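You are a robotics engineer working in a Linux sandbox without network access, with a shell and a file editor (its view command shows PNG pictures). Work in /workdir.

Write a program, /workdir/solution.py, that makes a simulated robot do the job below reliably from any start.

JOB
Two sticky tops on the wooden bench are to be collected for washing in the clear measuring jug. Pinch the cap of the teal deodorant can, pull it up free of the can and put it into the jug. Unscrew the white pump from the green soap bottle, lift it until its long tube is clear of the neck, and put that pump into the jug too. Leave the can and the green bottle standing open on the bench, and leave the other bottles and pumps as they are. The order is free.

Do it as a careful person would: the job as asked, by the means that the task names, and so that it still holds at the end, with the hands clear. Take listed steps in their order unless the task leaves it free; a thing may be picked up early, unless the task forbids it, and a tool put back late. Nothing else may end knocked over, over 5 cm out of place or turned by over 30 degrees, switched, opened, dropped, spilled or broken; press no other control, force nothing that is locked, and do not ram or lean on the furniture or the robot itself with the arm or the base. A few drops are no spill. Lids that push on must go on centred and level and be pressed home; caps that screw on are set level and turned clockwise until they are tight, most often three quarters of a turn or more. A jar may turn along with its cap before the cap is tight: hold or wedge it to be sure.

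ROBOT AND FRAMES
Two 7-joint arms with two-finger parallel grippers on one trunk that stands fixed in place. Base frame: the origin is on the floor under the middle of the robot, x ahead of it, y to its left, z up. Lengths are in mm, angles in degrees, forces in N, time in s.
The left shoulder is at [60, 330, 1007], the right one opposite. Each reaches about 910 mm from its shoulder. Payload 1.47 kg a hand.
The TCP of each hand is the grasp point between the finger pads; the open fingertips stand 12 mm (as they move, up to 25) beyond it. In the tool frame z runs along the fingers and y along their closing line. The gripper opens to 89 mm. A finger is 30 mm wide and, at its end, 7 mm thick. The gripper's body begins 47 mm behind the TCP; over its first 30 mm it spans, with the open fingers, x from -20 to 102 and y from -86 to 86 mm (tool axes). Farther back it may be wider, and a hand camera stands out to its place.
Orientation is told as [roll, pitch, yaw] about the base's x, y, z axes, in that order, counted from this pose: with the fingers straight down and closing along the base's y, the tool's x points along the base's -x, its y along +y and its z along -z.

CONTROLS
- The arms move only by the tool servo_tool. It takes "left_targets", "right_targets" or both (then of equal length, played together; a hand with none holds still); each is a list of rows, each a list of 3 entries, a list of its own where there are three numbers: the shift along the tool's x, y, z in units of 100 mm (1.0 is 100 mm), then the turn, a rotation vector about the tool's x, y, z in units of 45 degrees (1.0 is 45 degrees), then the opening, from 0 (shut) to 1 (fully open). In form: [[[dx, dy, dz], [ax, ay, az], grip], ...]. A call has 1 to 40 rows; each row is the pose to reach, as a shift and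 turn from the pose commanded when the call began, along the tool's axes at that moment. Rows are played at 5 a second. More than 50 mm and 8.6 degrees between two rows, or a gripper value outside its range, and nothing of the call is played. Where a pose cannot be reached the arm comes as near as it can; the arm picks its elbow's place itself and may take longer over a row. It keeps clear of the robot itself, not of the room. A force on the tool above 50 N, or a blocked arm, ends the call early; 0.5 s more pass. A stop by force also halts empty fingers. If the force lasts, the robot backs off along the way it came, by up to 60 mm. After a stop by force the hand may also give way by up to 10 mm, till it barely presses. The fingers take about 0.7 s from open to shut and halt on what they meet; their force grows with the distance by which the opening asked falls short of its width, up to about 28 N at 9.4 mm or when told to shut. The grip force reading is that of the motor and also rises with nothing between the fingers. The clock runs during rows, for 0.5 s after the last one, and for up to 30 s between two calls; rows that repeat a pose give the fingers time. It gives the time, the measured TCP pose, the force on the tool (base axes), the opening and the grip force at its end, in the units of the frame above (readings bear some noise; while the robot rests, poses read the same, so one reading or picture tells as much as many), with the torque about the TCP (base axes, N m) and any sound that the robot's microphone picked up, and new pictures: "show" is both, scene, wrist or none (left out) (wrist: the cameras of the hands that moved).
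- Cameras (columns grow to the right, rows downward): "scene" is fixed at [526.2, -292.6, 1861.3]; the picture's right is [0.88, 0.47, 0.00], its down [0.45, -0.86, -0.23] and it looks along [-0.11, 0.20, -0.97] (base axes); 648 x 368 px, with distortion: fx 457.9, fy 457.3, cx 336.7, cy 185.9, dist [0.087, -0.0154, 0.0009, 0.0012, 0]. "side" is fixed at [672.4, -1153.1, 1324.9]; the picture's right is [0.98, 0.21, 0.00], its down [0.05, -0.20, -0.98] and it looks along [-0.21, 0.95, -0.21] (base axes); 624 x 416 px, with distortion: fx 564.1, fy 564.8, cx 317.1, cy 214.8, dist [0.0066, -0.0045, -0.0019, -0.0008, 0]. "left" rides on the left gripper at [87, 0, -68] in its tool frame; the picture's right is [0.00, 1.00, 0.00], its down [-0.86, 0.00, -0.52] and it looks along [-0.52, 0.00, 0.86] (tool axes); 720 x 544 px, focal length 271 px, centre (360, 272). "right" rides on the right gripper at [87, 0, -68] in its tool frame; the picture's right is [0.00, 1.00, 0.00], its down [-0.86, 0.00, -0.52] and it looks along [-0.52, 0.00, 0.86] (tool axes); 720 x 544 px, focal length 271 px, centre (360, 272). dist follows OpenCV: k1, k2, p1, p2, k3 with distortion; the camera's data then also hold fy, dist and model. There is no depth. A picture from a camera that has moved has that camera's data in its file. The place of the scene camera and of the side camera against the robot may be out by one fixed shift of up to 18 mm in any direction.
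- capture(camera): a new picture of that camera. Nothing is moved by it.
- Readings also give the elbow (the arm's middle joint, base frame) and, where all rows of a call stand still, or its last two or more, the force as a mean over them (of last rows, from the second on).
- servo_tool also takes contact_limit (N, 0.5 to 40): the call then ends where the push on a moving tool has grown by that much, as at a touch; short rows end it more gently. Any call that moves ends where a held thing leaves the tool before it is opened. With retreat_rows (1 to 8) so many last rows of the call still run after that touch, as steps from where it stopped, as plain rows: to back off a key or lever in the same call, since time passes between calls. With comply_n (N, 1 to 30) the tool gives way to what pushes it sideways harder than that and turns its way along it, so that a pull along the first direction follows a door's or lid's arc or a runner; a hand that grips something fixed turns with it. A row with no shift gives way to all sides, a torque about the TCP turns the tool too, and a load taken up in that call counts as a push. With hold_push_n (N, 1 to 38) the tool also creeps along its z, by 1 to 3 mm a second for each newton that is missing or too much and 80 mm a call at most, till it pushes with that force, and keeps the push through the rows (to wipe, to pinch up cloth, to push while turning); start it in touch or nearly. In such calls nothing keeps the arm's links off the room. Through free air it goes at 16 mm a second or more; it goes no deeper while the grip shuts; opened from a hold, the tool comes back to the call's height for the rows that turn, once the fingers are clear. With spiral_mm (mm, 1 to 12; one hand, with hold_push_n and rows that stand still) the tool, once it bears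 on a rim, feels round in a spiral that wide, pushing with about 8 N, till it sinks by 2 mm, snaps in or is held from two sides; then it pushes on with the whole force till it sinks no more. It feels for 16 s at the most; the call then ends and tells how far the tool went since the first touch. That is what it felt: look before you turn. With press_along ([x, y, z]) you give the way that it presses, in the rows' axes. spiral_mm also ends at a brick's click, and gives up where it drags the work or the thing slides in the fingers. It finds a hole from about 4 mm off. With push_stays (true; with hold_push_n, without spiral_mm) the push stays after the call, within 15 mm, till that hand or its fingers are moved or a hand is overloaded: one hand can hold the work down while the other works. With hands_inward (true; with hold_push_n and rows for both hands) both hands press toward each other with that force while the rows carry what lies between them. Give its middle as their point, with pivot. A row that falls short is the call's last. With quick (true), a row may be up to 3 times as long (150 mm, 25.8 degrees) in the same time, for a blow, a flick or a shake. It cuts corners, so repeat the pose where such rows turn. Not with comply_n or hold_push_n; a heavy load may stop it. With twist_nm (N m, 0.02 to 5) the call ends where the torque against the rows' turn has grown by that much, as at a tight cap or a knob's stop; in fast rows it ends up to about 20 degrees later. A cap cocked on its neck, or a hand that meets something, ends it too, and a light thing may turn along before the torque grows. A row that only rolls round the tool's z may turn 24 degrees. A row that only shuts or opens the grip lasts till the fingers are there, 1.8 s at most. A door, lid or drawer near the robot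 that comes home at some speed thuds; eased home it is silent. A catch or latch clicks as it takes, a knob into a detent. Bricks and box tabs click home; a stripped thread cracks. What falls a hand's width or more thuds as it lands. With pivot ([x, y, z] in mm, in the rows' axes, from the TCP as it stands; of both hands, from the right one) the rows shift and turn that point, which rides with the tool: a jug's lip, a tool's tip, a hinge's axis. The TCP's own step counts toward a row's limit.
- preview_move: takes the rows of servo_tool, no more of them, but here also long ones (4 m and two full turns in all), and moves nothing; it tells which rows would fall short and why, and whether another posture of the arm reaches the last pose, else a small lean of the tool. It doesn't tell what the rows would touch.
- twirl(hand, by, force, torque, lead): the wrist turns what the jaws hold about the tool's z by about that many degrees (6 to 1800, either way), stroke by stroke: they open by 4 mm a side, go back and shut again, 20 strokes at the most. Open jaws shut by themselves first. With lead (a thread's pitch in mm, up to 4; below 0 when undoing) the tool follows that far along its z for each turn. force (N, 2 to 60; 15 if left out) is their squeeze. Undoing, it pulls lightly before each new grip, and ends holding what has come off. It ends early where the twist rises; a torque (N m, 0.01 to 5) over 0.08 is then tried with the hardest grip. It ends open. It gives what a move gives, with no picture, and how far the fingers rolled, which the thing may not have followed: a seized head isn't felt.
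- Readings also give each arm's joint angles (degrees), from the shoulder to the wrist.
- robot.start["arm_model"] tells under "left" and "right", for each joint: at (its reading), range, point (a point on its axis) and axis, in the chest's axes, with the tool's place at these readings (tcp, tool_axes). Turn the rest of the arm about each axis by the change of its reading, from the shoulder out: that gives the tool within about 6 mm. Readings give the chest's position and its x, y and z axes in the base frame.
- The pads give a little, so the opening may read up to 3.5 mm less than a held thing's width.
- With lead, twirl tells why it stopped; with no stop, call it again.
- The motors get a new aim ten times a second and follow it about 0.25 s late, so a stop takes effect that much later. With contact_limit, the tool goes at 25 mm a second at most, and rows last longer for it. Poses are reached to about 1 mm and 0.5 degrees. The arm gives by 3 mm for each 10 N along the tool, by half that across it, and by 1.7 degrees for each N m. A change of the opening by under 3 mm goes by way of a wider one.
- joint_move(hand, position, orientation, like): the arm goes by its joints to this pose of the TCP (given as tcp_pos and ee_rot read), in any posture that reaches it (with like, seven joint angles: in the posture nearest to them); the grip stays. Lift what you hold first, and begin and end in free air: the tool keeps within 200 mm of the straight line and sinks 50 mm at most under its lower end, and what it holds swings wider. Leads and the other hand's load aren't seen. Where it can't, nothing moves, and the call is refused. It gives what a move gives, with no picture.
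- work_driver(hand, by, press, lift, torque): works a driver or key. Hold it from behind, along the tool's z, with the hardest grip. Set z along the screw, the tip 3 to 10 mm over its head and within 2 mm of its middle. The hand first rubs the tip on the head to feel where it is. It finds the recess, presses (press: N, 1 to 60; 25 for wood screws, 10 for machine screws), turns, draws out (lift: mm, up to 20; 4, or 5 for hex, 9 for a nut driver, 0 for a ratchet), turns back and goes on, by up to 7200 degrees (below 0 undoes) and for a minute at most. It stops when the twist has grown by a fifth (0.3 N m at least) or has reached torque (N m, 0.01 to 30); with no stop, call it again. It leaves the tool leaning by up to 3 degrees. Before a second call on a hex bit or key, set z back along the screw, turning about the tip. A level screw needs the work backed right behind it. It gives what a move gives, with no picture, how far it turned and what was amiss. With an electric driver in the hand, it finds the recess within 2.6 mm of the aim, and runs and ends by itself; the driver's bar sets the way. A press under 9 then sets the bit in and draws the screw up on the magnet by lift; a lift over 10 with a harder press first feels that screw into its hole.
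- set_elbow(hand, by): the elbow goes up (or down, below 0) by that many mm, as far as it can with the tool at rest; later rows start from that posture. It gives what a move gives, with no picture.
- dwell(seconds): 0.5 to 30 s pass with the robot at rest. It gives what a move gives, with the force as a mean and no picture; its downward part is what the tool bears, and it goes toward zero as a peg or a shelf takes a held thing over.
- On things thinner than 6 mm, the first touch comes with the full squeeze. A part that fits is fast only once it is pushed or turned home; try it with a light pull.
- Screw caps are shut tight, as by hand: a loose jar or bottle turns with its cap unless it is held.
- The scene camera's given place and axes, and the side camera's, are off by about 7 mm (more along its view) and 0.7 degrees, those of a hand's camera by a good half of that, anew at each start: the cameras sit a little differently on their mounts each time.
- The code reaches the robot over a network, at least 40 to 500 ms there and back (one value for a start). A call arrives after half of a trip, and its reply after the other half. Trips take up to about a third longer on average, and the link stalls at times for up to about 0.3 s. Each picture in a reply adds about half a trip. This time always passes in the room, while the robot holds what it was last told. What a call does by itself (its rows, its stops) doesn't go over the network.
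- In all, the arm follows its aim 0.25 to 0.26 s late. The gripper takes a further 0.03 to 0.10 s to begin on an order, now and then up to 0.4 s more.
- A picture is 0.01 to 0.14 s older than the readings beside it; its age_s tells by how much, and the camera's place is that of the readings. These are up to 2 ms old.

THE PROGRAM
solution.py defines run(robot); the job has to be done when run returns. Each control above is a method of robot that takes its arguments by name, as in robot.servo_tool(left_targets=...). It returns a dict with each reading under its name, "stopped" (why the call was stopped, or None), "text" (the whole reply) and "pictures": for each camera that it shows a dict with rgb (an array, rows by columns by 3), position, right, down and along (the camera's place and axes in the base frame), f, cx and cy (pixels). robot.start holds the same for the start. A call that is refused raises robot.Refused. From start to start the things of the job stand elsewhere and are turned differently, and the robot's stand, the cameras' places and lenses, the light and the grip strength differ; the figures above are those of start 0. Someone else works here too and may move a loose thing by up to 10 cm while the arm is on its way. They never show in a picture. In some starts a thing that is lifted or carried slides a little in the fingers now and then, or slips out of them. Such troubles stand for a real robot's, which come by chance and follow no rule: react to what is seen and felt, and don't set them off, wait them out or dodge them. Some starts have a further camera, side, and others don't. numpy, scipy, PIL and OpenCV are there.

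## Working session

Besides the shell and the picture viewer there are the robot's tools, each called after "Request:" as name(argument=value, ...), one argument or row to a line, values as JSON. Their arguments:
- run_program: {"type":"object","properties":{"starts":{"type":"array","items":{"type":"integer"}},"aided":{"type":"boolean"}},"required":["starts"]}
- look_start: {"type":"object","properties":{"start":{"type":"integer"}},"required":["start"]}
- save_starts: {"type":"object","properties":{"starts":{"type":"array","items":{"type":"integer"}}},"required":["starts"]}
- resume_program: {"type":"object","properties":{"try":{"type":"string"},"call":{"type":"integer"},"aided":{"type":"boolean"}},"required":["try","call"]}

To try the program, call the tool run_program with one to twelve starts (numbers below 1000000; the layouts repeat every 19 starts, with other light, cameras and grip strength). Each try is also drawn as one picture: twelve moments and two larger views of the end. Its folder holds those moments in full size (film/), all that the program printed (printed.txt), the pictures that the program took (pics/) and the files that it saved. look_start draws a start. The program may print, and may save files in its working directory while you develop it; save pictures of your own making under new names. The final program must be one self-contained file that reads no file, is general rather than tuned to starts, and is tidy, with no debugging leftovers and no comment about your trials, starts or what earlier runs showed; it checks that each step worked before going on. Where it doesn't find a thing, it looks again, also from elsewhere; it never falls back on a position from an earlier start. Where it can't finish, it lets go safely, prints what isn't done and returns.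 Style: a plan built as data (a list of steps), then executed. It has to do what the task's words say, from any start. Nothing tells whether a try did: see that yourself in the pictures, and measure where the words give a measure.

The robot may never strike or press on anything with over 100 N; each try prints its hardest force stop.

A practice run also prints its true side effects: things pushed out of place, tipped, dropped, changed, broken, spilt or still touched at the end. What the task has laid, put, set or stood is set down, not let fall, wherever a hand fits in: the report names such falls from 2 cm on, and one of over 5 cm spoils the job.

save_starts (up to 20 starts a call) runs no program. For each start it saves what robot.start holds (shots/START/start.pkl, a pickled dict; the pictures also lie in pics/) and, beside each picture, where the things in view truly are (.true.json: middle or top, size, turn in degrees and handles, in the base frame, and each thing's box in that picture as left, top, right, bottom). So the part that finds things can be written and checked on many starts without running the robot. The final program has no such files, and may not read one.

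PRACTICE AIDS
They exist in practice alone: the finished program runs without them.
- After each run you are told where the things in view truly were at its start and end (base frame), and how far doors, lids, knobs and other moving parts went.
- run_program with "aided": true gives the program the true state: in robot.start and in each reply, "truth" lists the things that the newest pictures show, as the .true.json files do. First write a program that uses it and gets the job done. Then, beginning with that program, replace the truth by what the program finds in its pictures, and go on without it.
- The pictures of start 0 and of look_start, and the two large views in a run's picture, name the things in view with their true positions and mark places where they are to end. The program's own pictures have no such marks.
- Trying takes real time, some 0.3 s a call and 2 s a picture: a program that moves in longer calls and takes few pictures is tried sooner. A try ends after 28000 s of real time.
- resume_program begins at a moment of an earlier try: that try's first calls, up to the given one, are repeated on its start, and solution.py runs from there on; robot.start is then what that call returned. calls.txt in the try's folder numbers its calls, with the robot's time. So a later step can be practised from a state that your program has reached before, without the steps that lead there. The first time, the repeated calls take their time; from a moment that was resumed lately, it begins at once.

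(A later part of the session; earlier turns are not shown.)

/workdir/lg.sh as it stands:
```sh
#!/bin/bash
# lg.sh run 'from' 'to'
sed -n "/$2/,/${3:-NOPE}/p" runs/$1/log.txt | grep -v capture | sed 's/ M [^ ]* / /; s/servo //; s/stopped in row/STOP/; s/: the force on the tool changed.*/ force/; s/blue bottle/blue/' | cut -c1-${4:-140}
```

Request:
run_program(
  starts=[7,10,11],
  aided=true,
)

```text
start 7: the program ran to its end; ended at 247 s after 151 calls; force stops 0; side effects: none; picture: runs/013_start7/film.png
truly, at the start (base frame, mm): deodorant can middle [390.0, -227.0, 927.0], turned 27.0 degrees; lid middle [390.0, -227.0, 994.0], turned 27.0 degrees; measuring jug middle [430.0, -87.0, 922.0], turned 160.0 degrees; soap bottle middle [500.0, 130.0, 906.0], turned 90.0 degrees; soap pump middle [500.0, 130.0, 915.0], turned 90.0 degrees; soap pump head middle [500.0, 137.0, 990.0], slid to -0.0 (shut 0.0, open 12.0)
truly, at the end (base frame, mm): deodorant can middle [386.0, -225.0, 927.0], turned 27.0 degrees; lid middle [460.0, -78.0, 875.0], turned -34.0 degrees; measuring jug middle [430.0, -87.0, 922.0], turned 160.0 degrees; soap bottle middle [500.0, 132.0, 906.0], turned 92.0 degrees; soap pump middle [427.0, -107.0, 907.0], turned 46.0 degrees
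truly, parts that move: soap pump head slides from 0 (shut) to 12 (open) mm: -0 at the start, -0 to -0 on the way, -0 at the end; pump sleeve turns from 0 (shut) to 360 (open) degrees: 0 at the start, 0 to 0 on the way, 0 at the end; pump sleeve turns from 0 (shut) to 360 (open) degrees: -0 at the start, -0 to -0 on the way, -0 at the end; pump sleeve turns from 0 (shut) to 360 (open) degrees: 0 at the start, 0 to 0 on the way, 0 at the end; pump sleeve turns from 0 (shut) to 360 (open) degrees: 0 at the start, 0 to 0 on the way, 0 at the end; pump sleeve turns from 0 (shut) to 360 (open) degrees: 0 at the start, 0 to 0 on the way, 0 at the end; pump sleeve turns from 0 (shut) to 360 (open) degrees: 0 at the start, 0 to 0 on the way, 0 at the end; pump sleeve turns from 0 (shut) to 360 (open) degrees: 0 at the start, 0 to 0 on the way, 0 at the end
Setback: the can stands elsewhere now.
Setback: the jug stands elsewhere now.
Setback: the bottle stands elsewhere now.
Setback: the jug stands elsewhere now.
Done: the cap is in the jug.
Done: the pump is in the jug.

start 10: the program ran to its end; ended at 255 s after 149 calls; force stops 0; side effects: none; picture: runs/013_start10/film.png
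truly, at the start (base frame, mm): deodorant can middle [484.0, -159.0, 927.0], turned -91.0 degrees; lid middle [484.0, -159.0, 994.0], turned -91.0 degrees; measuring jug middle [503.0, 26.0, 922.0], turned 7.0 degrees; soap bottle middle [500.0, 180.0, 906.0], turned 90.0 degrees; soap pump middle [500.0, 180.0, 915.0], turned 90.0 degrees; soap pump head middle [500.0, 187.0, 990.0], slid to -0.0 (shut 0.0, open 12.0)
truly, at the end (base frame, mm): deodorant can middle [484.0, -158.0, 927.0], turned -91.0 degrees; lid middle [504.0, 40.0, 875.0], turned -144.0 degrees; measuring jug middle [503.0, 26.0, 922.0], turned 7.0 degrees; soap bottle middle [500.0, 181.0, 906.0], turned 90.0 degrees; soap pump middle [469.0, 12.0, 907.0], turned 16.0 degrees
truly, parts that move: soap pump head slides from 0 (shut) to 12 (open) mm: -0 at the start, -0 to -0 on the way, -0 at the end; pump sleeve turns from 0 (shut) to 360 (open) degrees: -0 at the start, -0 to -0 on the way, 0 at the end; cleaning cupboard drawer slides from 0 (shut) to 575 (open) mm: 0 at the start, 0 to 0 on the way, 0 at the end
Setback: the can stands elsewhere now.
Setback: the jug stands elsewhere now.
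Setback: the bottle stands elsewhere now.
Setback: the left hand was stopped with its load.
Done: the cap is in the jug.
Done: the pump is in the jug.

start 11: the program ran to its end; ended at 262 s after 153 calls; force stops 0; side effects: none; picture: runs/013_start11/film.png
truly, at the start (base frame, mm): deodorant can middle [605.0, -179.0, 927.0], turned 43.0 degrees; lid middle [605.0, -179.0, 994.0], turned 43.0 degrees; measuring jug middle [457.0, 53.0, 922.0], turned -155.0 degrees; soap bottle middle [500.0, 230.0, 906.0], turned 90.0 degrees; soap pump middle [500.0, 230.0, 915.0], turned 90.0 degrees; soap pump head middle [500.0, 237.0, 990.0], slid to -0.0 (shut 0.0, open 12.0)
truly, at the end (base frame, mm): deodorant can middle [604.0, -179.0, 927.0], turned 44.0 degrees; lid middle [584.0, -109.0, 871.0], turned 44.0 degrees; measuring jug middle [455.0, 56.0, 922.0], turned -154.0 degrees; soap bottle middle [500.0, 232.0, 906.0], turned 90.0 degrees; soap pump middle [636.0, 193.0, 866.0], turned -24.0 degrees
truly, parts that move: soap pump head slides from 0 (shut) to 12 (open) mm: -0 at the start, -0 to -0 on the way, -0 at the end; second drawer chest drawer slides from 0 (shut) to 575 (open) mm: 0 at the start, 0 to 0 on the way, 0 at the end; pump sleeve turns from 0 (shut) to 360 (open) degrees: -0 at the start, -0 to -0 on the way, 0 at the end; pump sleeve turns from 0 (shut) to 360 (open) degrees: -0 at the start, -0 to -0 on the way, -0 at the end; pump sleeve turns from 0 (shut) to 360 (open) degrees: 0 at the start, 0 to 0 on the way, 0 at the end; pump sleeve turns from 0 (shut) to 360 (open) degrees: -0 at the start, -0 to -0 on the way, -0 at the end; pump sleeve turns from 0 (shut) to 360 (open) degrees: -0 at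 the start, -0 to -0 on the way, -0 at the end; pump sleeve turns from 0 (shut) to 360 (open) degrees: 0 at the start, 0 to 0 on the way, 0 at the end
Setback: the can stands elsewhere now.
Setback: FAULT: no way into the jug.
Setback: FAULT: no way into the jug.
Setback: FAULT: no way into the jug.
Setback: FAULT: no way into the jug.
Setback: FAULT: no way into the jug.
Setback: FAULT: no way into the jug.
Setback: FAULT: no way into the jug.
Setback: the bottle stands elsewhere now.
Setback: FAULT: no way into the jug.
Setback: FAULT: no way into the jug.
Setback: FAULT: no way into the jug.
Setback: FAULT: no way into the jug.
Setback: FAULT: no way into the jug.
Setback: FAULT: no way into the jug.
Setback: FAULT: no way into the jug.
Not done: the cap is on the bench.
Not done: the pump is on the bench.
```

```bash
cd /workdir && ./lg.sh 013_start10 '## put the pump' '' 150 | head -24; grep -n -B4 'TRUE measuring' runs/013_start11/log.txt | grep -v capture | tail -8 | cut -c1-170
```

```text
## put the pump into the jug
      SEEN jug 493.8,26.4 6; blue 674.4,77.8 -180
      PATCH faint teal n374 0.63 at 509,39
## FAULT: jug believed off
132 t226 l p 541.7,-1.7,1127.9 r -4,-12,-130 F -0.1,0.4,0.2 w 31.0 q 25,46,18,21,-1,118,87 | -0,-0,0 w 88.4 
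      TRUE soap pump 529,-9,1067 yaw 52.0 tilt 13
## Setback: the left hand was stopped with its load.
## leave the bottle standing
## put the pump into the jug
      SEEN jug 488.1,22.1 6; blue 674.4,77.8 -180
      PATCH faint teal n374 0.81 at 500,36
135 t230 l p 510.7,37.5,1133.2 r 7,-12,179 F -0.5,-1.1,-0.1 w 31.0 q 10,24,26,59,2,104,35 | 1,-1,0 w 88.4 
      TRUE soap pump 497,30,1073 yaw 1.0 tilt 14
      SEEN bottle 497.9,181.1 -33; jug 489.6,25.0 6; blue 674.4,77.8 -180
138 t238 l p 482.3,21.6,1004.1 r 7,-12,179 F -0.1,-0.8,-0.9 w 31.0 q 8,16,26,93,6,79,32 | -0,1,1 w 88.4 
      TRUE soap pump 469,14,943 yaw 1.0 tilt 14
139 t242 l p 481.0,22.1,974.9 r 7,-12,179 F 0.1,-0.3,-0.4 w 31.0 q 8,16,26,97,6,75,32 | 0,-0,-0 w 88.4 
      TRUE soap pump 468,14,914 yaw 1.0 tilt 14
      LAST jug -1,-4
141 t244 l p 481.2,22.0,975.3 r 7,-12,179 F 0.0,-0.7,0.2 w 41.4 q 8,16,26,97,6,75,32 | 0,1,1 w 88.4 
      TRUE soap pump 469,12,907 yaw 16.0 tilt 28
142 t245 l p 491.4,27.3,1018.4 r 7,-12,179 F 0.1,0.8,-0.3 w 41.4 q 8,16,25,89,6,82,32 | 1,0,0 w 88.4 
143 t249 l p 491.5,26.5,1114.5 r 7,-12,179 F 0.8,-0.8,0.1 w 41.4 q 10,19,25,70,5,99,35 | 0,-0,-0 w 88.4 
144 t251 joint l p 368.9,460.9,1270.0 r 0,-22,-55 F 0.0,0.4,-0.1 w 41.4 q -40,-18,-1,87,23,111,93 | 0,0,0 w 88.4 
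2-      TRUE lid 605,-179,994 yaw 43.0 tilt 0
3:      TRUE measuring jug 470,59,922 yaw -155.0 tilt 0
--
110-53 t91 servo l p 579.9,-100.6,886.7 r 0,35,117 F 0.1,-0.5,0.9 M -0.03,0.00,0.00 w 47.5 q 22,29,18,106,24,16,-49 | 1,-0,-0 w 88.5 ["stopped in row 18 (left hand): the 
111-      TRUE lid 584,-109,871 yaw 44.0 tilt 0
112-54 t93 servo l p 579.9,-100.6,886.7 r 0,35,117 F 0.0,-0.3,0.9 M 0.01,0.00,-0.02 w 57.7 q 22,29,18,106,24,16,-49 | 0,0,1 w 88.5 
113-55 t94 servo l p 567.4,-78.6,923.5 r 0,35,117 F 0.4,-1.3,0.0 M 0.00,0.01,0.05 w 57.6 q 19,22,20,110,26,20,-49 | -0,1,1 w 88.5 
114:      TRUE measuring jug 468,62,923 yaw -154.0 tilt 0
```

```bash
cd /workdir && ls && cat mk.sh && wc -l src/*.py && cat src/a_geom.py src/b_rig.py
```

```text
__pycache__
ed.py
ev.sh
exp.py
faults.py
faults2.py
kin.py
lg.sh
lib0.py
mk.sh
ov.py
pics
pv.py
runs
rv.py
sheet.py
shots
solution.py
src
src_v1
start0
tdrop.py
tplan.py
tsight.py
tviews.py
v
#!/bin/bash
# usage: mk.sh [dev [faultfile]]
cd /workdir
if [ "$1" = dev ]; then cat src/[a-e]_*.py src/z_dev.py $2 > solution.py; else cat src/[a-e]_*.py > solution.py; fi
python3 -m py_compile solution.py && wc -l solution.py
  237 src/a_geom.py
   99 src/b_rig.py
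  258 src/c_sight.py
  209 src/d_plan.py
  602 src/e_job.py
   66 src/z_dev.py
 1471 total
"""Collect the deodorant cap and the soap pump in the measuring jug.

One hand holds the can or the bottle on the bench from the side while the other takes
the top off and lowers it into the jug. Things are found with the two hand cameras, and
every hold is chosen with a sphere model of the arms. Lengths in mm, angles in degrees.
"""
from collections import namedtuple

import cv2
import numpy as np
from scipy.spatial.transform import Rotation

HANDS = ("left", "right")
OTHER = {"left": "right", "right": "left"}
SIDE = {"left": 1.0, "right": -1.0}
UP = np.array([0.0, 0.0, 1.0])
FULL_OPEN = 89.0

# Sizes of the things; heights are in the base frame.
BENCH = 850.0
CLUTTER_TOP = BENCH + 34
JUG_RIM, JUG_FLOOR, JUG_RADIUS, JUG_FOOT_RADIUS = BENCH + 145, BENCH + 4, 58.0, 49.0
CAP_BOTTOM, CAP_TOP, CAN_RADIUS = BENCH + 123, BENCH + 166, 24.0
BOTTLE_SHOULDER, BOTTLE_NECK, BOTTLE_RADIUS = BENCH + 76, BENCH + 111, 29.0
PUMP_TOP, COLLAR_WIDTH, NOZZLE_REACH = BENCH + 147, 32.0, 45.0
COLLAR_GRIP = BENCH + 125
TUBE_BELOW_TCP = 118.0
THREAD_LEAD = 4.0

Pose = namedtuple("Pose", "p R")


class Setback(Exception):
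    """A step did not give what it should have."""


# ---------------------------------------------------------------- geometry

TOOL_DOWN = np.diag([-1.0, 1.0, -1.0])


def heading(angle):
    """Level unit vector at this angle from the base's x."""
    a = np.radians(angle)
    return np.array([np.cos(a), np.sin(a), 0.0])


def bearing(vector):
    return np.degrees(np.arctan2(vector[1], vector[0]))


def wrap(angle):
    return (angle + 180.0) % 360.0 - 180.0


def at(xy, z):
    return np.array([xy[0], xy[1], z], float)


def apart(a, b):
    return float(np.hypot(a[0] - b[0], a[1] - b[1]))


def turn(axis, angle):
    """Rotation matrix about a unit axis."""
    x, y, z = axis
    k = np.array([[0, -z, y], [z, 0, -x], [-y, x, 0]])
    a = np.radians(angle)
    return np.eye(3) + np.sin(a) * k + (1 - np.cos(a)) * (k @ k)


def turn_between(first, second):
    """Rotation vector from one orientation to another, in the axes of the first."""
    return Rotation.from_matrix(first.T @ second).as_rotvec(degrees=True)


def facing(azimuth, dip, roll=0.0):
    """Tool axes with the fingers toward azimuth and dip below level; roll 0 is camera on top."""
    d = np.radians(dip)
    z = heading(azimuth) * np.cos(d) - UP * np.sin(d)
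    x = heading(azimuth) * np.sin(d) + UP * np.cos(d)
    return np.column_stack([x, np.cross(z, x), z]) @ turn(UP, roll)


def shifted(pose, shift):
    return Pose(pose.p + shift, pose.R)


def raised(pose, height):
    return Pose(at(pose.p, height), pose.R)


def between(first, second, share):
    spin = Rotation.from_rotvec(share * turn_between(first.R, second.R), degrees=True)
    return Pose(first.p + share * (second.p - first.p), first.R @ spin.as_matrix())


def steps_between(first, second, length, angle):
    return int(max(1, np.ceil(np.linalg.norm(second.p - first.p) / length),
                   np.ceil(np.linalg.norm(turn_between(first.R, second.R)) / angle)))


def untried(pose, tried):
    return all(steps_between(pose, old, 25, 14) > 1 for old in tried)


# ---------------------------------------------------------------- model of the robot

def carried(spheres, pose):
    """Spheres (x, y, z, radius) given in the tool's axes, in the base frame."""
    spheres = np.array(spheres, float)
    spheres[:, :3] = spheres[:, :3] @ pose.R.T + pose.p
    return spheres


def in_tool(spheres, pose):
    return carried(spheres, Pose(-pose.R.T @ pose.p, pose.R.T))


def hand_spheres(pose, width):
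    """Spheres that cover fingers, linkage, body, camera and wrist."""
    tip = 25 - 13 * (width / FULL_OPEN) ** 3
    rows = [(0, 0, -70, 25), (0, 0, -132, 44), (0, 0, -165, 50), (0, 0, -203, 45), (0, 0, -240, 48),
            (-35, 0, -95, 23), (95, 0, -83, 22), (74, 0, -102, 11), (56, 0, -118, 11)]
    rows += [(12, y, -51, 11) for y in range(-30, 31, 12)]
    for s in (-1, 1):
        rows += [(x, s * (width / 2 + 5), tip - back, 9) for x in (-7, 7) for back in (8, 22, 36)]
        rows += [(0, s * (width / 2 + 8), tip - 48, 14), (0, s * (width * 0.41 + 26), tip - 62, 14),
                 (0, s * (width * 0.32 + 44), tip - 76, 15), (0, s * 50, -76, 15),
                 (0, s * 28, -70, 25), (0, s * 16, -100, 37)]
    return carried(rows, pose)


def chain(points, radius, count):
    """Spheres along a broken line."""
    share = np.linspace(0, 1, count)[:, None]
    centres = np.vstack([a + share * (b - a) for a, b in zip(points, points[1:])])
    return np.column_stack([centres, np.full(len(centres), radius)])


def sphere_gap(first, second):
    distance = np.linalg.norm(first[:, None, :3] - second[None, :, :3], axis=2)
    return float((distance - first[:, None, 3] - second[None, :, 3]).min())


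def post_gap(spheres, posts):
    """Least room between spheres and upright cylinders (x, y, radius, top)."""
    if not len(posts):
        return np.inf
    posts = np.asarray(posts, float)
    out = np.linalg.norm(spheres[:, None, :2] - posts[None, :, :2], axis=2) - posts[:, 2]
    above = spheres[:, None, 2] - posts[:, 3]
    distance = np.where((out > 0) & (above > 0), np.hypot(out, above), np.maximum(out, above))
    return float((distance - spheres[:, None, 3]).min())


def lowest(spheres):
    return float((spheres[:, 2] - spheres[:, 3]).min())


class Arm:
    """Kinematics of one arm, from the model that the robot gives at the start."""
    LIMIT_MARGIN = 6.0
    LEAST_ELBOW_BEND = 36.0

    def __init__(self, model, chest, chest_axes):
        axes = np.array(chest_axes, float)
        self.zero = np.array(model["at"], float)
        self.low, self.high = (np.array(model["range"], float) + [self.LIMIT_MARGIN, -self.LIMIT_MARGIN]).T
        self.low[3] = self.LEAST_ELBOW_BEND
        self.points = np.array(model["point"]) @ axes + chest
        self.axes = np.array(model["axis"]) @ axes
        self.axes /= np.linalg.norm(self.axes, axis=1)[:, None]
        self.tool = Pose(np.array(model["tcp"]) @ axes + chest, (np.array(model["tool_axes"]) @ axes).T)
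        self.shoulder = self.points[0]
        self.other_shoulder = (self.shoulder[0], -self.shoulder[1], 125.0, self.shoulder[2])

    def forward(self, q):
        """Tool pose, joint points and joint axes at the joint angles q."""
        rot, shift = np.eye(3), np.zeros(3)
        points, axes = np.empty((7, 3)), np.empty((7, 3))
        for i in range(7):
            points[i], axes[i] = rot @ self.points[i] + shift, rot @ self.axes[i]
            rot = rot @ turn(self.axes[i], q[i] - self.zero[i])
            shift = points[i] - rot @ self.points[i]
        return Pose(rot @ self.tool.p + shift, rot @ self.tool.R), points, axes

    def solve(self, pose, q):
        """Joint angles near q that give the pose, or None."""
        q = np.array(q, float)
        for _ in range(35):
            now, points, axes = self.forward(q)
            error = np.r_[(pose.p - now.p) / 300, np.radians(now.R @ turn_between(now.R, pose.R))]
            if np.linalg.norm(error) < 2e-3:
                return q
            jacobian = np.vstack([np.cross(axes, now.p - points).T / 300, axes.T])
            step = np.degrees(jacobian.T @ np.linalg.solve(jacobian @ jacobian.T + 1e-3 * np.eye(6), error))
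            q = np.clip(q + step * min(1.0, 25 / np.abs(step).max()), self.low, self.high)
        return None

    def follow(self, q, poses):
        """Joint angles along straight lines through the poses, or None where the arm can't follow."""
        track = [np.array(q, float)]
        last = self.forward(q)[0]
        for pose in poses:
            count = steps_between(last, pose, 60, 20)
            for k in range(1, count + 1):
                q = self.solve(between(last, pose, k / count), track[-1])
                if q is None or np.abs(q - track[-1]).max() > 40:
                    return None
                track.append(q)
            last = pose
        return track

    def postures(self, pose):
        """Elbow-up joint angles for the pose, one for each way of bending the wrist."""
        wrist = pose.p - 247 * pose.R[:, 2]
        swing = self.axes[0][2] * bearing(wrist - self.shoulder)
        level = abs(pose.R[2, 2]) < 0.5
        wrists = ([(-100, 90, 140), (100, 90, -140), (0, -40, 0)] if level
                  else [(0, 70, 0), (0, 70, 120), (0, 70, -120)])
        found = []
        for seed in wrists:
            q = self.solve(pose, [swing, 25, 0, 100, *seed])
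            if q is not None and all(np.abs(q - known).max() > 30 for known in found):
                found.append(q)
        return found

    def link_spheres(self, q):
        _, points, axes = self.forward(q)
        elbow, wrist = points[3], points[5]
        bend = wrist + axes[4] * np.dot(elbow - wrist, axes[4])
        return np.vstack([chain([points[0], elbow], 62, 6), chain([bend, wrist], 56, 8), [[*wrist, 66]]])

    def spheres(self, q, width):
        return np.vstack([hand_spheres(self.forward(q)[0], width), self.link_spheres(q)])


# ---------------------------------------------------------------- moving the robot

class Rig:
    """The robot with its latest readings and the poses last commanded."""

    def __init__(self, robot):
        self.robot = robot
        self.reading = dict(robot.start)
        self.arms = {hand: Arm(robot.start["arm_model"][hand], np.array(robot.start["chest position"]),
                               robot.start["chest axes"]) for hand in HANDS}
        self.aim = {hand: self.pose(hand) for hand in HANDS}
        self.opening = {hand: FULL_OPEN for hand in HANDS}

    def call(self, control, **arguments):
        try:
            reply = getattr(self.robot, control)(**arguments)
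        except self.robot.Refused as refusal:
            raise Setback(f"{control} was refused ({refusal})") from None
        self.reading.update(reply)
        return reply

    def pose(self, hand):
        rot = Rotation.from_euler("xyz", self.reading[f"{hand}_ee_rot"], degrees=True).as_matrix()
        return Pose(np.array(self.reading[f"{hand}_tcp_pos"], float), rot @ TOOL_DOWN)

    def joints(self, hand):
        return np.array(self.reading[f"{hand}_joint angles"], float)

    def width(self, hand):
        return float(self.reading[f"{hand}_grip_width"])

    def force(self, hand):
        return np.array(self.reading[f"{hand}_contact_force"], float)

    def spheres(self, hand):
        return np.vstack([hand_spheres(self.pose(hand), self.width(hand)),
                          self.arms[hand].link_spheres(self.joints(hand))])

    def grips(self, hand, width, slack=5.0):
        return self.opening[hand] == 0 and abs(self.width(hand) - width) < slack

    def play(self, hand, poses, **options):
        """Play poses as rows; True if the hand got to the last one."""
        for first in range(0, len(poses), 40):
            start, part = self.aim[hand], poses[first:first + 40]
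            rows = [[(start.R.T @ (pose.p - start.p) / 100).tolist(),
                     (turn_between(start.R, pose.R) / 45).tolist(), self.opening[hand] / FULL_OPEN]
                    for pose in part]
            reply = self.call("servo_tool", **{f"{hand}_targets": rows}, **options)
            now = self.pose(hand)
            if reply["stopped"] or steps_between(now, part[-1], 7, 4) > 1:
                self.aim[hand] = now
                return False
            self.aim[hand] = part[-1]
        return True

    def move(self, hand, *goals, pace=30.0, rest=0, **options):
        """Straight lines through the goals, pace mm a row, then rest rows standing still."""
        poses, last = [], self.aim[hand]
        for goal in goals:
            count = steps_between(last, goal, pace, 7.5)
            poses += [between(last, goal, k / count) for k in range(1, count + 1)]
            last = goal
        return self.play(hand, poses + [last] * rest, **options)

    def reach(self, hand, *goals, **options):
        if not self.move(hand, *goals, **options):
            raise Setback(f"the {hand} hand was stopped on its way ({self.reading['stopped'] or 'fell short'})")

    def shift(self, hand, shift, **options):
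        return self.move(hand, shifted(self.aim[hand], shift), **options)

    def roll(self, hand, angle, rise=0.0, pace=20.0, rest=0):
        """Roll about the tool's z, anticlockwise as seen from behind the hand."""
        start, count = self.aim[hand], int(max(1, np.ceil(abs(angle) / pace)))
        poses = [Pose(start.p + UP * rise * k / count, start.R @ turn(UP, -angle * k / count))
                 for k in range(1, count + 1)]
        return self.play(hand, poses + poses[-1:] * rest)

    def grip(self, hand, opening):
        self.opening[hand] = float(opening)
        self.play(hand, [self.aim[hand]] * 4)

    def swing(self, hand, pose, q, tries=4):
        """Go by the joints to the pose, in the posture q; the robot's search for a way may take several goes."""
        angles = Rotation.from_matrix(pose.R @ TOOL_DOWN).as_euler("xyz", degrees=True)
        try:
            reply = self.call("joint_move", hand=hand, position=pose.p.tolist(), orientation=angles.tolist(),
                              like=[float(a) for a in q])
        except Setback:
            if tries == 1:
                raise
            self.shift(hand, 15 * UP)
            return self.swing(hand, pose, q, tries - 1)
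        if reply["stopped"] or steps_between(self.pose(hand), pose, 7, 4) > 1:
            self.aim[hand] = self.pose(hand)
            raise Setback(f"the {hand} arm did not get to its new posture ({reply['stopped']})")
        self.aim[hand] = pose
```

```bash
cd /workdir && cat src/c_sight.py
```

```text
# ---------------------------------------------------------------- finding things in pictures

Spot = namedtuple("Spot", "xy angle")
Sighting = namedtuple("Sighting", "xy doubt")
# An outline has two sides, each from foot to top (radius, height), and arcs of level circles. An arc lies on the
# near or the far side of the axis, and its way (outward, upward) leads out of the colour.
Shape = namedtuple("Shape", "colour ground foot top arcs least_score reach")
Arc = namedtuple("Arc", "radius height near way count")
BOTTLE_SIDES = (BOTTLE_RADIUS - 0.8, BENCH + 6), (BOTTLE_RADIUS - 0.8, BOTTLE_SHOULDER + 2)
BOTTLE_FOOT = Arc(BOTTLE_RADIUS - 2, BENCH + 3, True, (1, -0.7), 10)
SHAPES = {
    "can": Shape("teal", "open", (CAN_RADIUS, CAP_BOTTOM + 3), (CAN_RADIUS - 0.5, CAP_TOP - 2),
                 [Arc(CAN_RADIUS - 0.5, CAP_TOP - 2, False, (1, 0.7), 18)], 0.55, 900),
    "bottle": Shape("green", "open", *BOTTLE_SIDES, [BOTTLE_FOOT, Arc(16.3, BOTTLE_NECK - 12, True, (-0.6, 1), 10)], 0.55, 800),
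    "jug": Shape("clear", "bench", (JUG_FOOT_RADIUS, BENCH), (JUG_RADIUS, JUG_RIM),
                 [Arc(JUG_RADIUS, JUG_RIM, False, (1, 0.7), 18), Arc(JUG_FOOT_RADIUS, BENCH, True, (1, -0.7), 10)], 0.45, 740),
    "blue bottle": Shape("blue", "open", *BOTTLE_SIDES,
                         [BOTTLE_FOOT, Arc(BOTTLE_RADIUS - 3, BOTTLE_SHOULDER + 7, False, (1, 0.7), 12)], 0.45, 850),
}
# A pointer sticks out of a round body; marks lie on it and gaps in the free space next to it (reach, height).
Pointer = namedtuple("Pointer", "colour ground body marks gaps")
POINTERS = {
    "jug": Pointer("clear", "bench", [(JUG_FOOT_RADIUS + 2, BENCH), (JUG_RADIUS + 2, JUG_RIM)],
                   [(reach, JUG_RIM - 13) for reach in (68, 76, 84, 92)] + [(-63, JUG_RIM - 1), (-66, JUG_RIM - 1)]
                   + [(96, JUG_RIM - depth) for depth in range(25, 115, 14)],
                   [(122, JUG_RIM - depth) for depth in (0, 20, 40)]),
    "bottle": Pointer("white", "open", [(19, BOTTLE_NECK - 14), (19, BOTTLE_NECK + 5), (12, PUMP_TOP)],
                      [(reach, PUMP_TOP - 3) for reach in range(20, 42, 3)], [(56, PUMP_TOP - 3), (62, PUMP_TOP - 3)]),
    "pump": Pointer("white", "open", [(12, BENCH + 12), (12, BENCH + 20)],
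                    [(reach, BENCH + 14) for reach in [-34, -28, *range(22, 98, 6)]],
                    [(-60, BENCH + 14), (-70, BENCH + 14)]),
}
CAMERA_TILT_ERROR = 0.4
DIRECTIONS = np.arange(-180.0, 180.0, 3.0)
WORK_AREA = ((300.0, 840.0), (-540.0, 400.0))
BENCH_TOP_AREA = ((340.0, -700.0), (950.0, 600.0))


def ramp(values, low, high):
    return np.clip((values - low) / (high - low), 0, 1).astype(np.float32)


def grid(x_range, y_range, pitch):
    x, y = np.meshgrid(np.arange(x_range[0], x_range[1] + 0.1, pitch), np.arange(y_range[0], y_range[1] + 0.1, pitch))
    return np.column_stack([x.ravel(), y.ravel()])


def grid_around(xy, reach, pitch):
    return grid((xy[0] - reach, xy[0] + reach), (xy[1] - reach, xy[1] + reach), pitch)


def levels(xys, heights):
    return np.vstack([np.column_stack([xys, np.full(len(xys), height)]) for height in heights])


def within_jug(jug, heights):
    xys = grid_around(jug.xy, 44.0, 4.0)
    return levels(xys[np.linalg.norm(xys - jug.xy, axis=1) < 44], heights)


class View:
    """A hand camera's picture as maps of colour from 0 to 1, and of where the robot isn't in the way."""

    def __init__(self, picture, camera_shift, robot_spheres):
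        self.position = np.array(picture["position"], float) + camera_shift
        self.axes = np.array([picture["right"], picture["down"], picture["along"]], float)
        self.focal, self.centre = float(picture["f"]), np.array([picture["cx"], picture["cy"]], float) - 0.5
        self.rgb = cv2.GaussianBlur(np.asarray(picture["rgb"], np.float32), (0, 0), 0.8)
        self.maps = {"open": self.unhidden(robot_spheres)}
        spots = self.on_level(self.coarse_pixels(), BENCH)[..., :2]
        on_bench = ((spots > BENCH_TOP_AREA[0]) & (spots < BENCH_TOP_AREA[1])).all(axis=-1)
        self.maps["bench"] = self.maps["open"] * cv2.resize(on_bench.astype(np.float32), self.rgb.shape[1::-1])
        self.maps.update(self.colours())

    def rays(self, pixels):
        flat = (np.asarray(pixels, float) - self.centre) / self.focal
        rays = np.concatenate([flat, np.ones_like(flat[..., :1])], axis=-1) @ self.axes
        return rays / np.linalg.norm(rays, axis=-1, keepdims=True)

    def on_level(self, pixels, height):
        rays = self.rays(pixels)
        return self.position + rays * ((height - self.position[2]) / np.minimum(rays[..., 2:], -1e-3))

    def project(self, points):
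        local = (points - self.position) @ self.axes.T
        return self.centre + self.focal * local[..., :2] / np.maximum(local[..., 2:], 1e-3)

    def coarse_pixels(self):
        rows, columns = self.rgb.shape[:2]
        return np.stack(np.meshgrid(np.arange(0, columns, 4), np.arange(0, rows, 4)), axis=-1) + 1.5

    def unhidden(self, spheres):
        toward = spheres[:, :3] - self.position
        distance = np.linalg.norm(toward, axis=1)
        outside = distance > spheres[:, 3] + 12
        edge = np.sqrt(distance[outside] ** 2 - spheres[outside, 3] ** 2)
        hidden = (self.rays(self.coarse_pixels()) @ toward[outside].T > edge).any(axis=-1)
        return cv2.resize((~hidden).astype(np.float32), self.rgb.shape[1::-1])

    def colours(self):
        total = self.rgb.sum(axis=2) + 12
        red, green, blue = np.moveaxis(self.rgb, 2, 0) / total
        warmth = red - blue
        bench = self.maps["bench"][::4, ::4] > 0.5
        bench = bench if bench.any() else np.ones_like(bench)
        wood = max(float(np.percentile(warmth[::4, ::4][bench], 70)), 0.08)
        light = float(np.median(total[::4, ::4][bench]))
        plain = 1 - ramp(np.maximum(green - (red + blue) / 2, blue - red - 0.04), 0.04, 0.09)
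        pale = ramp(warmth / wood, 0.85, 0.3) * plain
        coolness, not_blue = np.minimum(green, blue) - red, ramp(green - blue, -0.12, -0.06)
        return {
            "teal": ramp(coolness, 0.03, 0.15) * not_blue,
            "faint teal": ramp(coolness, 0.01, 0.07) * not_blue,
            "green": ramp(green - np.maximum(red, blue), -0.01, 0.07) * ramp(blue - red, 0.2, 0.12),
            "blue": ramp(blue - np.maximum(red, green), 0.03, 0.12),
            "clear": np.maximum(pale * ramp(total / light, 0.3, 0.55), ramp(coolness, 0, 0.02)),
            "white": ramp(warmth / wood, 0.55, 0.25) * plain * ramp(total / light, 0.7, 1.1),
            "wood": ramp(warmth / wood, 0.3, 0.6) * plain,
            "light": np.log(total + 18),
        }

    def sample(self, name, points):
        """Values of a map where the points appear; 0 outside the picture."""
        pixels = np.clip(self.project(points), -5, 5000).astype(np.float32)
        flat = pixels.reshape(-1, pixels.shape[-2], 2)
        return cv2.remap(self.maps[name], flat[..., 0], flat[..., 1], cv2.INTER_LINEAR).reshape(pixels.shape[:-1])


def outline(view, shape, centres, grow):
    """Points on the outline of the shape, grown by so many mm, at each of the centres, and their shares of it."""
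    toward = view.position[:2] - centres
    distance = np.linalg.norm(toward, axis=1)[:, None] + 1e-6
    flare = (shape.top[0] - shape.foot[0]) / (shape.top[1] - shape.foot[1])
    graze = np.arccos(np.clip((shape.foot[0] + flare * (view.position[2] - shape.foot[1])) / distance, -1, 1))
    side = np.linspace(shape.foot, shape.top, 10)[1:-1] + [grow, 0]
    slant = np.sin(graze) * distance / np.hypot(distance, view.position[2] - shape.top[1])
    angles, profile = [graze * np.repeat([1, -1], 8)], [side, side]
    lengths = [slant * np.full(16, (shape.top[1] - shape.foot[1]) / 8)]
    for arc in shape.arcs:
        middle, half = (0, graze) if arc.near else (np.pi, np.pi - graze)
        angles.append(middle + half * np.linspace(-0.92, 0.92, arc.count))
        profile.append(np.tile(np.array([arc.radius, arc.height]) + grow * np.array(arc.way), (arc.count, 1)))
        lengths.append(half * np.full(arc.count, 2 * arc.radius / arc.count))
    angles, lengths = np.hstack(angles) + np.arctan2(toward[:, 1:], toward[:, :1]), np.hstack(lengths)
    radius, height = np.vstack(profile).T
    points = np.stack([centres[:, :1] + radius * np.cos(angles), centres[:, 1:] + radius * np.sin(angles),
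                       np.broadcast_to(height, angles.shape)], axis=-1)
    return points, lengths / np.maximum(lengths.sum(axis=1, keepdims=True), 5 * shape.top[0])


def outline_fit(view, shape, centres, band):
    """How sharply the colour ends at the outline, summed over its visible share, and that share."""
    (inner, shares), (outer, _) = outline(view, shape, centres, -band), outline(view, shape, centres, band)
    seen = shares * view.sample("open", inner) * view.sample(shape.ground, outer)
    step = view.sample(shape.colour, inner) - view.sample(shape.colour, outer)
    return (step * seen).sum(axis=1), seen.sum(axis=1)


def joint_fit(views, shape, centres, band):
    fits = [outline_fit(view, shape, centres, band) for view in views]
    return sum(fit for fit, _ in fits) / (sum(seen for _, seen in fits) + 0.2)


def rings(xy, *sizes):
    """Points on level circles (radius, height) round an upright axis."""
    return np.array([at(xy, z) + radius * heading(a) for radius, z in sizes for a in range(0, 360, 15)])


def covers(view, body, points):
    """Which of the points appear within the outline of the body's points."""
    hull = cv2.convexHull(np.clip(view.project(body), -5000, 5000).astype(np.float32))
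    inside = [cv2.pointPolygonTest(hull, (float(u), float(v)), False) >= 0
              for u, v in view.project(points).reshape(-1, 2)]
    return np.reshape(inside, points.shape[:-1])


def pointing(views, pointer, xy):
    """For each of the DIRECTIONS, how well the pointer shows there beside its body, and not in the space round it."""
    score = np.zeros(len(DIRECTIONS))
    headings = np.array([heading(a) for a in DIRECTIONS])
    for marks, weight in ((pointer.marks, 1.0), (pointer.gaps, -0.5)):
        reach, height = np.array(marks, float).T
        points = at(xy, 0) + reach[:, None] * headings[:, None] + height[:, None] * UP
        for view in views:
            seen = view.sample(pointer.ground, points) * ~covers(view, rings(xy, *pointer.body), points)
            score += weight * ((view.sample(pointer.colour, points) - (0.45 if weight > 0 else 0)) * seen).mean(axis=1)
    return sum(np.roll(score, k) for k in (-1, 0, 1))


def locate(name, views, last=None):
    """Where the thing stands, searched all over the bench or round its last place; None if it isn't seen."""
    shape = SHAPES[name]
    centres = grid(*WORK_AREA, 7.0) if last is None else grid_around(last.xy, 150.0, 5.0)
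    centres = centres[np.linalg.norm(centres, axis=1) < shape.reach]
    score = joint_fit(views, shape, centres, 7.0)
    if last is not None:
        score += 0.2 * (np.linalg.norm(centres - last.xy, axis=1) < 12)
    if score.max() < shape.least_score:
        return None
    rough = centres[np.argmax(score)]

    def clearness(view):
        fit, seen = outline_fit(view, shape, grid_around(rough, 9.0, 3.0), 5.0)
        return max(fit.max(), 0) * seen.mean() / np.linalg.norm(at(rough, shape.top[1]) - view.position)

    best = max(views, key=clearness)
    ray = best.position - at(rough, shape.top[1])
    band = max(1.5, 1.3 * np.linalg.norm(ray) / best.focal)
    centres = grid_around(rough, 14.0, 0.7)
    xy = centres[np.argmax(sum(outline_fit(best, shape, centres, k * band)[0] for k in (1, 2.5)))]
    return Sighting(xy, 3 + np.radians(CAMERA_TILT_ERROR) * (ray @ ray) / max(ray[2], 60))


def in_sight(name, views, spot):
    return max(outline_fit(view, SHAPES[name], spot.xy[None], 7.0)[1][0] for view in views) > 0.35


def patch(views, colour, radius, points):
    """How much a round patch of the colour stands out at each of the points, as a mean over the views."""
    total = np.zeros(len(points))
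    for view in views:
        circle = radius * np.array([heading(a) for a in range(0, 360, 30)]) @ view.axes
        core, edge, outside = (view.sample(colour, points[:, None] + k * circle).mean(axis=1) for k in (0.3, 0.75, 1.5))
        total += ((core + edge) / 2 - outside) * view.sample("open", points[:, None])[:, 0]
    return total / max(len(views), 1)


def best_patch(views, colour, radius, points, earlier=()):
    """Strength and place of the clearest patch among the points that the earlier views did not show."""
    score = patch(views, colour, radius, points) - np.maximum(patch(earlier, colour, radius, points), 0)
    best = np.argmax(score)
    peak = (score > score[best] - 0.05) & (np.linalg.norm(points - points[best], axis=1) < 1.5 * radius)
    return score[best], points[peak, :2].mean(axis=0)


def bare(views, points):
    """Whether the bench shows bare wood at the points."""
    wood = np.max([view.sample("wood", points) * view.sample("open", points) for view in views], axis=0)
    return wood.mean() > 0.7


def camera_offset(view, pose, width):
    """How far a hand camera sits from its given place, in tool axes, from the outline of the open fingers."""
    y = width / 2
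    edges = [((-12, y, 11.5), (12, y, 11.5), (0, -0.86, 0.5), 10), ((14.5, y + 1, 11.5), (14.5, y + 5, 11.5), (0.3, 0, 0.95), 6),
             ((14.5, y + 6.5, 9), (14.5, y + 6.5, -6), (0, 1, 0), 6), ((-14.5, y, 7), (-14.5, y, -18), (-0.7, -0.7, 0), 8)]
    points = np.vstack([np.linspace(a, b, count) * [1, s, 1] for s in (-1, 1) for a, b, _, count in edges])
    outward = np.vstack([np.tile(out, (count, 1)) * [1, s, 1] for s in (-1, 1) for _, _, out, count in edges])
    offset = np.zeros(3)
    for reach, pitch, band in ((16.0, 1.5, 2.0), (2.0, 0.25, 0.7)):
        steps = np.arange(-reach, reach + 0.01, pitch)
        offsets = offset + np.stack(np.meshgrid(steps, steps, steps), axis=-1).reshape(-1, 3)
        outside, inside = (view.sample("light", (points + s * band * outward - offsets[:, None]) @ pose.R.T + pose.p)
                           for s in (1, -1))
        contrast = np.clip(outside - inside, -0.5, 0.5).mean(axis=1)
        offset = offsets[np.argmax(contrast)]
    return offset if contrast.max() > 0.25 else np.zeros(3)
```

```bash
cd /workdir && cat src/d_plan.py
```

```text
# ---------------------------------------------------------------- choosing holds

Take = namedtuple("Take", "room grasp way_out q_high swept")
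Hold = namedtuple("Hold", "room holder xy grasp q_high take")
Drop = namedtuple("Drop", "entry inside release")
STAND_OFF = 50.0
SWING_HEIGHT = BENCH + 285
PINCH_OPENING, COLLAR_OPENING = 70.0, 52.0
LEAST_ROOM, AMPLE_ROOM = 4.0, 22.0


def posts_of(name, spot):
    """Upright cylinders (x, y, radius, top) that cover a standing thing."""
    handle = [(72, 11, JUG_RIM - 6), (94, 11, JUG_RIM - 12)]
    parts = {
        "can": [(0, CAN_RADIUS, CAP_TOP)],
        "blue bottle": [(0, BOTTLE_RADIUS, BOTTLE_NECK)],
        "open bottle": [(0, BOTTLE_RADIUS, BOTTLE_NECK)],
        "bottle": [(0, BOTTLE_RADIUS, BOTTLE_NECK), (0, 16, PUMP_TOP), (20, 10, PUMP_TOP),
                   (NOZZLE_REACH - 8, 8, PUMP_TOP)],
        "jug": [(0, JUG_RADIUS + 1, JUG_RIM), (-55, 18, JUG_RIM), *handle],
        "jug handle": handle,
    }[name]
    return [(*(spot.xy + reach * heading(spot.angle)[:2]), radius, top) for reach, radius, top in parts]


def cap_spheres(spot):
    return np.array([[*at(spot.xy, (CAP_BOTTOM + CAP_TOP) / 2), 32.0]])


def pump_spheres(spot):
    """Tube, collar, head and nozzle of the pump on its bottle; the first sphere is the tube's tip."""
    head = at(spot.xy, PUMP_TOP - 7)
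    return np.vstack([chain([at(spot.xy, COLLAR_GRIP - TUBE_BELOW_TCP + 4), at(spot.xy, BOTTLE_NECK - 20)], 4, 7),
                      [[*at(spot.xy, BOTTLE_NECK - 4), 18], [*head, 13]],
                      chain([head, head + (NOZZLE_REACH - 6) * heading(spot.angle)], 7, 4)])


def lying_spheres(item, spot):
    """A top on its side, its lower end toward the spot's angle, with room for a nozzle on either side."""
    upright = np.vstack([item.spheres(Spot(np.zeros(2), angle)) for angle in (90, -90)]) - [0, 0, item.seat, 0]
    return carried(upright, Pose(at(spot.xy, BENCH + item.top_width / 2), turn(UP, spot.angle) @ turn((0, 1, 0), -90)))


def side_grasp(xy, height, azimuth, dip):
    """The thing's axis lies between the front halves of the pads."""
    rot = facing(azimuth, dip)
    return Pose(at(xy, height) - 11 * rot[:, 2], rot)


def stand_off(grasp):
    return shifted(grasp, -STAND_OFF * heading(bearing(grasp.R[:, 2])))


def side_way_out(grasp):
    back = stand_off(grasp)
    return [back, raised(back, SWING_HEIGHT - 60), raised(back, SWING_HEIGHT)]


def track_room(arm, track, width, posts):
    """Least room between an arm along a track and the posts, the other shoulder and things lying on the bench."""
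    posts = posts + [arm.other_shoulder]
    return min(min(post_gap(arm.spheres(q, width), posts), lowest(arm.link_spheres(q)) - CLUTTER_TOP + 15)
               for q in track)


def side_grasps(arm, xy, stances, posts):
    """Side grasps of a standing thing, from the robot's side of it, as (room, grasp)."""
    outward = bearing(at(xy, 0) - arm.shoulder)
    grasps = [side_grasp(xy, height, azimuth, dip) for azimuth in range(-100, 101, 10) for height, dip in stances
              if abs(wrap(azimuth - outward)) < 115]
    return [(min(post_gap(hand_spheres(between(grasp, stand_off(grasp), share), FULL_OPEN), posts)
                 for share in (0, 0.5, 1)), grasp) for grasp in grasps]


def holder_posture(arm, grasp, posts):
    """The best way down to a side grasp as (room, joints up high, joints when holding), or None."""
    best = None
    for q in arm.postures(grasp):
        track = arm.follow(q, side_way_out(grasp))
        if track is None:
            continue
        track = np.array(track)
        spare = min((track - arm.low).min(), (arm.high - track).min())
        straight_wrist = np.abs(track[:, 5]).min() < 15
        room = min(track_room(arm, track, FULL_OPEN, posts), 12 + 2 * spare)
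        if not straight_wrist and (best is None or room > best[0]):
            best = (room, track[-1], q)
    return best


def cap_takes(arm, spot, posts):
    """Ways to pinch the cap; the way out leads straight up till it is off, then up and back along the hand."""
    found = []
    outward = bearing(at(spot.xy, 0) - arm.shoulder)
    for dip, swerve in [(90, s) for s in (0, -30, 30, -60, 60)] + [(d, s) for d in (70, 55, 42) for s in (0, -20, 20)]:
        rot = facing(outward + swerve, dip)
        grasp = Pose(at(spot.xy, CAP_TOP - 16) - 10 * rot[:, 2], rot)
        way_out = [shifted(grasp, 45 * UP), shifted(grasp, 65 * UP - 45 * rot[:, 2])]
        for q in arm.postures(grasp)[:1]:
            track = arm.follow(q, way_out)
            if track is not None and min(q[5] for q in track) > 10:
                swept = np.vstack([arm.spheres(q, PINCH_OPENING) for q in track])
                found.append(Take(post_gap(swept, posts), grasp, way_out, track[-1], swept))
    return found


def collar_takes(arm, spot, posts):
    """Ways to grip the collar, the nozzle between the fingers and half a turn left in the wrist."""
    found = []
    for skew in (0, -14, 14):
        for azimuth in (spot.angle + skew, spot.angle + skew + 180):
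            grasp = Pose(at(spot.xy, COLLAR_GRIP), facing(azimuth, 90))
            way_out = [shifted(grasp, 60 * UP), shifted(grasp, 160 * UP)]
            stroke = [Pose(grasp.p, turn(UP, a) @ grasp.R) for a in (90, 180)]
            for q in arm.postures(grasp):
                up, around = arm.follow(q, way_out), arm.follow(q, stroke)
                if up is not None and around is not None:
                    swept = np.vstack([arm.spheres(q, COLLAR_OPENING) for q in up + around])
                    found.append(Take(post_gap(swept, posts), grasp, way_out, up[-1], swept))
        if found:
            break
    return found


def lying_takes(arm, item, spot, posts):
    """Ways to pinch a top that lies on the bench, the handiest first."""
    found = []
    for swerve, dip in item.lying_grips:
        rot = facing(spot.angle + swerve, dip)
        grasp = Pose(at(spot.xy, BENCH + item.top_width / 2) - 12 * rot[:, 2], rot)
        grasp = shifted(grasp, UP * max(0, BENCH + 4 - lowest(hand_spheres(grasp, item.top_width))))
        back = shifted(grasp, 30 * UP - 40 * rot[:, 2])
        way_out = [back, raised(back, SWING_HEIGHT)]
        hand = hand_spheres(grasp, item.opening + 10)
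        if post_gap(hand, posts) < LEAST_ROOM or lowest(hand) < BENCH + 2:
            continue
        for q in sorted(arm.postures(grasp), key=lambda q: abs(q[6]))[:1]:
            track = arm.follow(q, way_out)
            if track is not None and min(q[5] for q in track) > 10:
                found.append(Take(track_room(arm, track, item.opening + 10, posts), grasp, way_out, track[-1], None))
    return [take for take in found if take.room > LEAST_ROOM]


def choose_hold(arms, holder, item, spot, posts, tried):
    """The pair of a side grasp and a grasp of the top that leaves most room, or None."""
    takes = item.takes(arms[OTHER[holder]], spot, posts)
    pairs = []
    for room, grasp in side_grasps(arms[holder], spot.xy, item.stances, posts) if takes else []:
        hand = hand_spheres(grasp, item.body_width)
        detour = abs(wrap(bearing(grasp.R[:, 2]) - bearing(grasp.p - arms[holder].shoulder)))
        pairs += [(min(room, take.room, sphere_gap(hand, take.swept) + item.hand_allowance), detour, grasp, take)
                  for take in takes if room > LEAST_ROOM and untried(grasp, tried)]
    best, postures = None, {}
    for bound, _, grasp, take in sorted(pairs, key=lambda pair: 0.1 * pair[1] - min(pair[0], 2 * AMPLE_ROOM)):
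        if bound < LEAST_ROOM or (best and best.room >= min(bound, AMPLE_ROOM) - 1):
            continue
        if id(grasp) not in postures:
            postures[id(grasp)] = holder_posture(arms[holder], grasp, posts)
        if postures[id(grasp)]:
            room, q_high, q_holding = postures[id(grasp)]
            room = min(bound, room, sphere_gap(arms[holder].link_spheres(q_holding), take.swept) - 5)
            if room > LEAST_ROOM and (best is None or room > best.room):
                best = Hold(room, holder, spot.xy, grasp, q_high, take)
    return best


def best_hold(arms, item, spot, posts, tried=()):
    return (choose_hold(arms, "right", item, spot, posts, tried) or choose_hold(arms, "left", item, spot, posts, tried)
            or (best_hold(arms, item, spot, posts) if tried else None))


def wall_gap(spheres, jug):
    """Room between each of the spheres and the wall of the jug."""
    off = np.linalg.norm(spheres[..., :2] - jug.xy, axis=-1)
    wall = np.interp(spheres[..., 2], [BENCH, JUG_RIM], [JUG_FOOT_RADIUS, JUG_RADIUS]) - 1
    return np.hypot(off - wall, np.maximum(spheres[..., 2] - JUG_RIM, 0)) - 1 - spheres[..., 3]


def lowering(rot, xy, load, opening, jug):
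    """The way in over the jug's middle and down at xy, or None where the load doesn't go in."""
    level = Pose(at(xy, 0), rot)
    body = carried(load, level)
    spheres = np.vstack([body, hand_spheres(level, opening)])
    heights = np.arange(JUG_RIM + 20 - lowest(body), JUG_FLOOR - lowest(body) - 2, -2.0)
    gaps = wall_gap(spheres + heights[:, None, None] * [0, 0, 1, 0], jug).min(axis=1)
    free = heights[:np.argmax(np.r_[gaps, 0] < 3)]
    deepest = body[np.argmin(body[:, 2] - body[:, 3])]
    if not len(free) or free[-1] + body[:, 2].mean() > JUG_RIM - 10 or apart(deepest, jug.xy) > JUG_FOOT_RADIUS:
        return None
    entry = Pose(at(xy + jug.xy - deepest[:2], free[0]), rot)
    inside = [shifted(entry, -35 * UP), raised(level, free[0] - 35)]
    return Drop(entry, inside, raised(level, free[-1]))


def drops(now, load, opening, jug, cost):
    """Ways to lower the load into the jug, the cheapest first."""
    found = []
    for tilt, lean in [(0, 0)] + [(t, a) for t in (14, 24, 34, 44) for a in range(0, 360, 30)]:
        for azimuth in range(0, 360, 45):
            rot = turn(heading(lean - 90), tilt) @ facing(azimuth, 90)
            swivel = np.linalg.norm(turn_between(now.R, rot))
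            for back in (-8, 0, 8, 16, 24) if swivel < 140 else ():
                drop = lowering(rot, jug.xy - back * heading(lean)[:2], load, opening, jug)
                if drop:
                    found.append((cost(carried(load, drop.release)) + 0.1 * tilt + 0.04 * swivel, drop))
    return [drop for _, drop in sorted(found, key=lambda entry: entry[0])]
```

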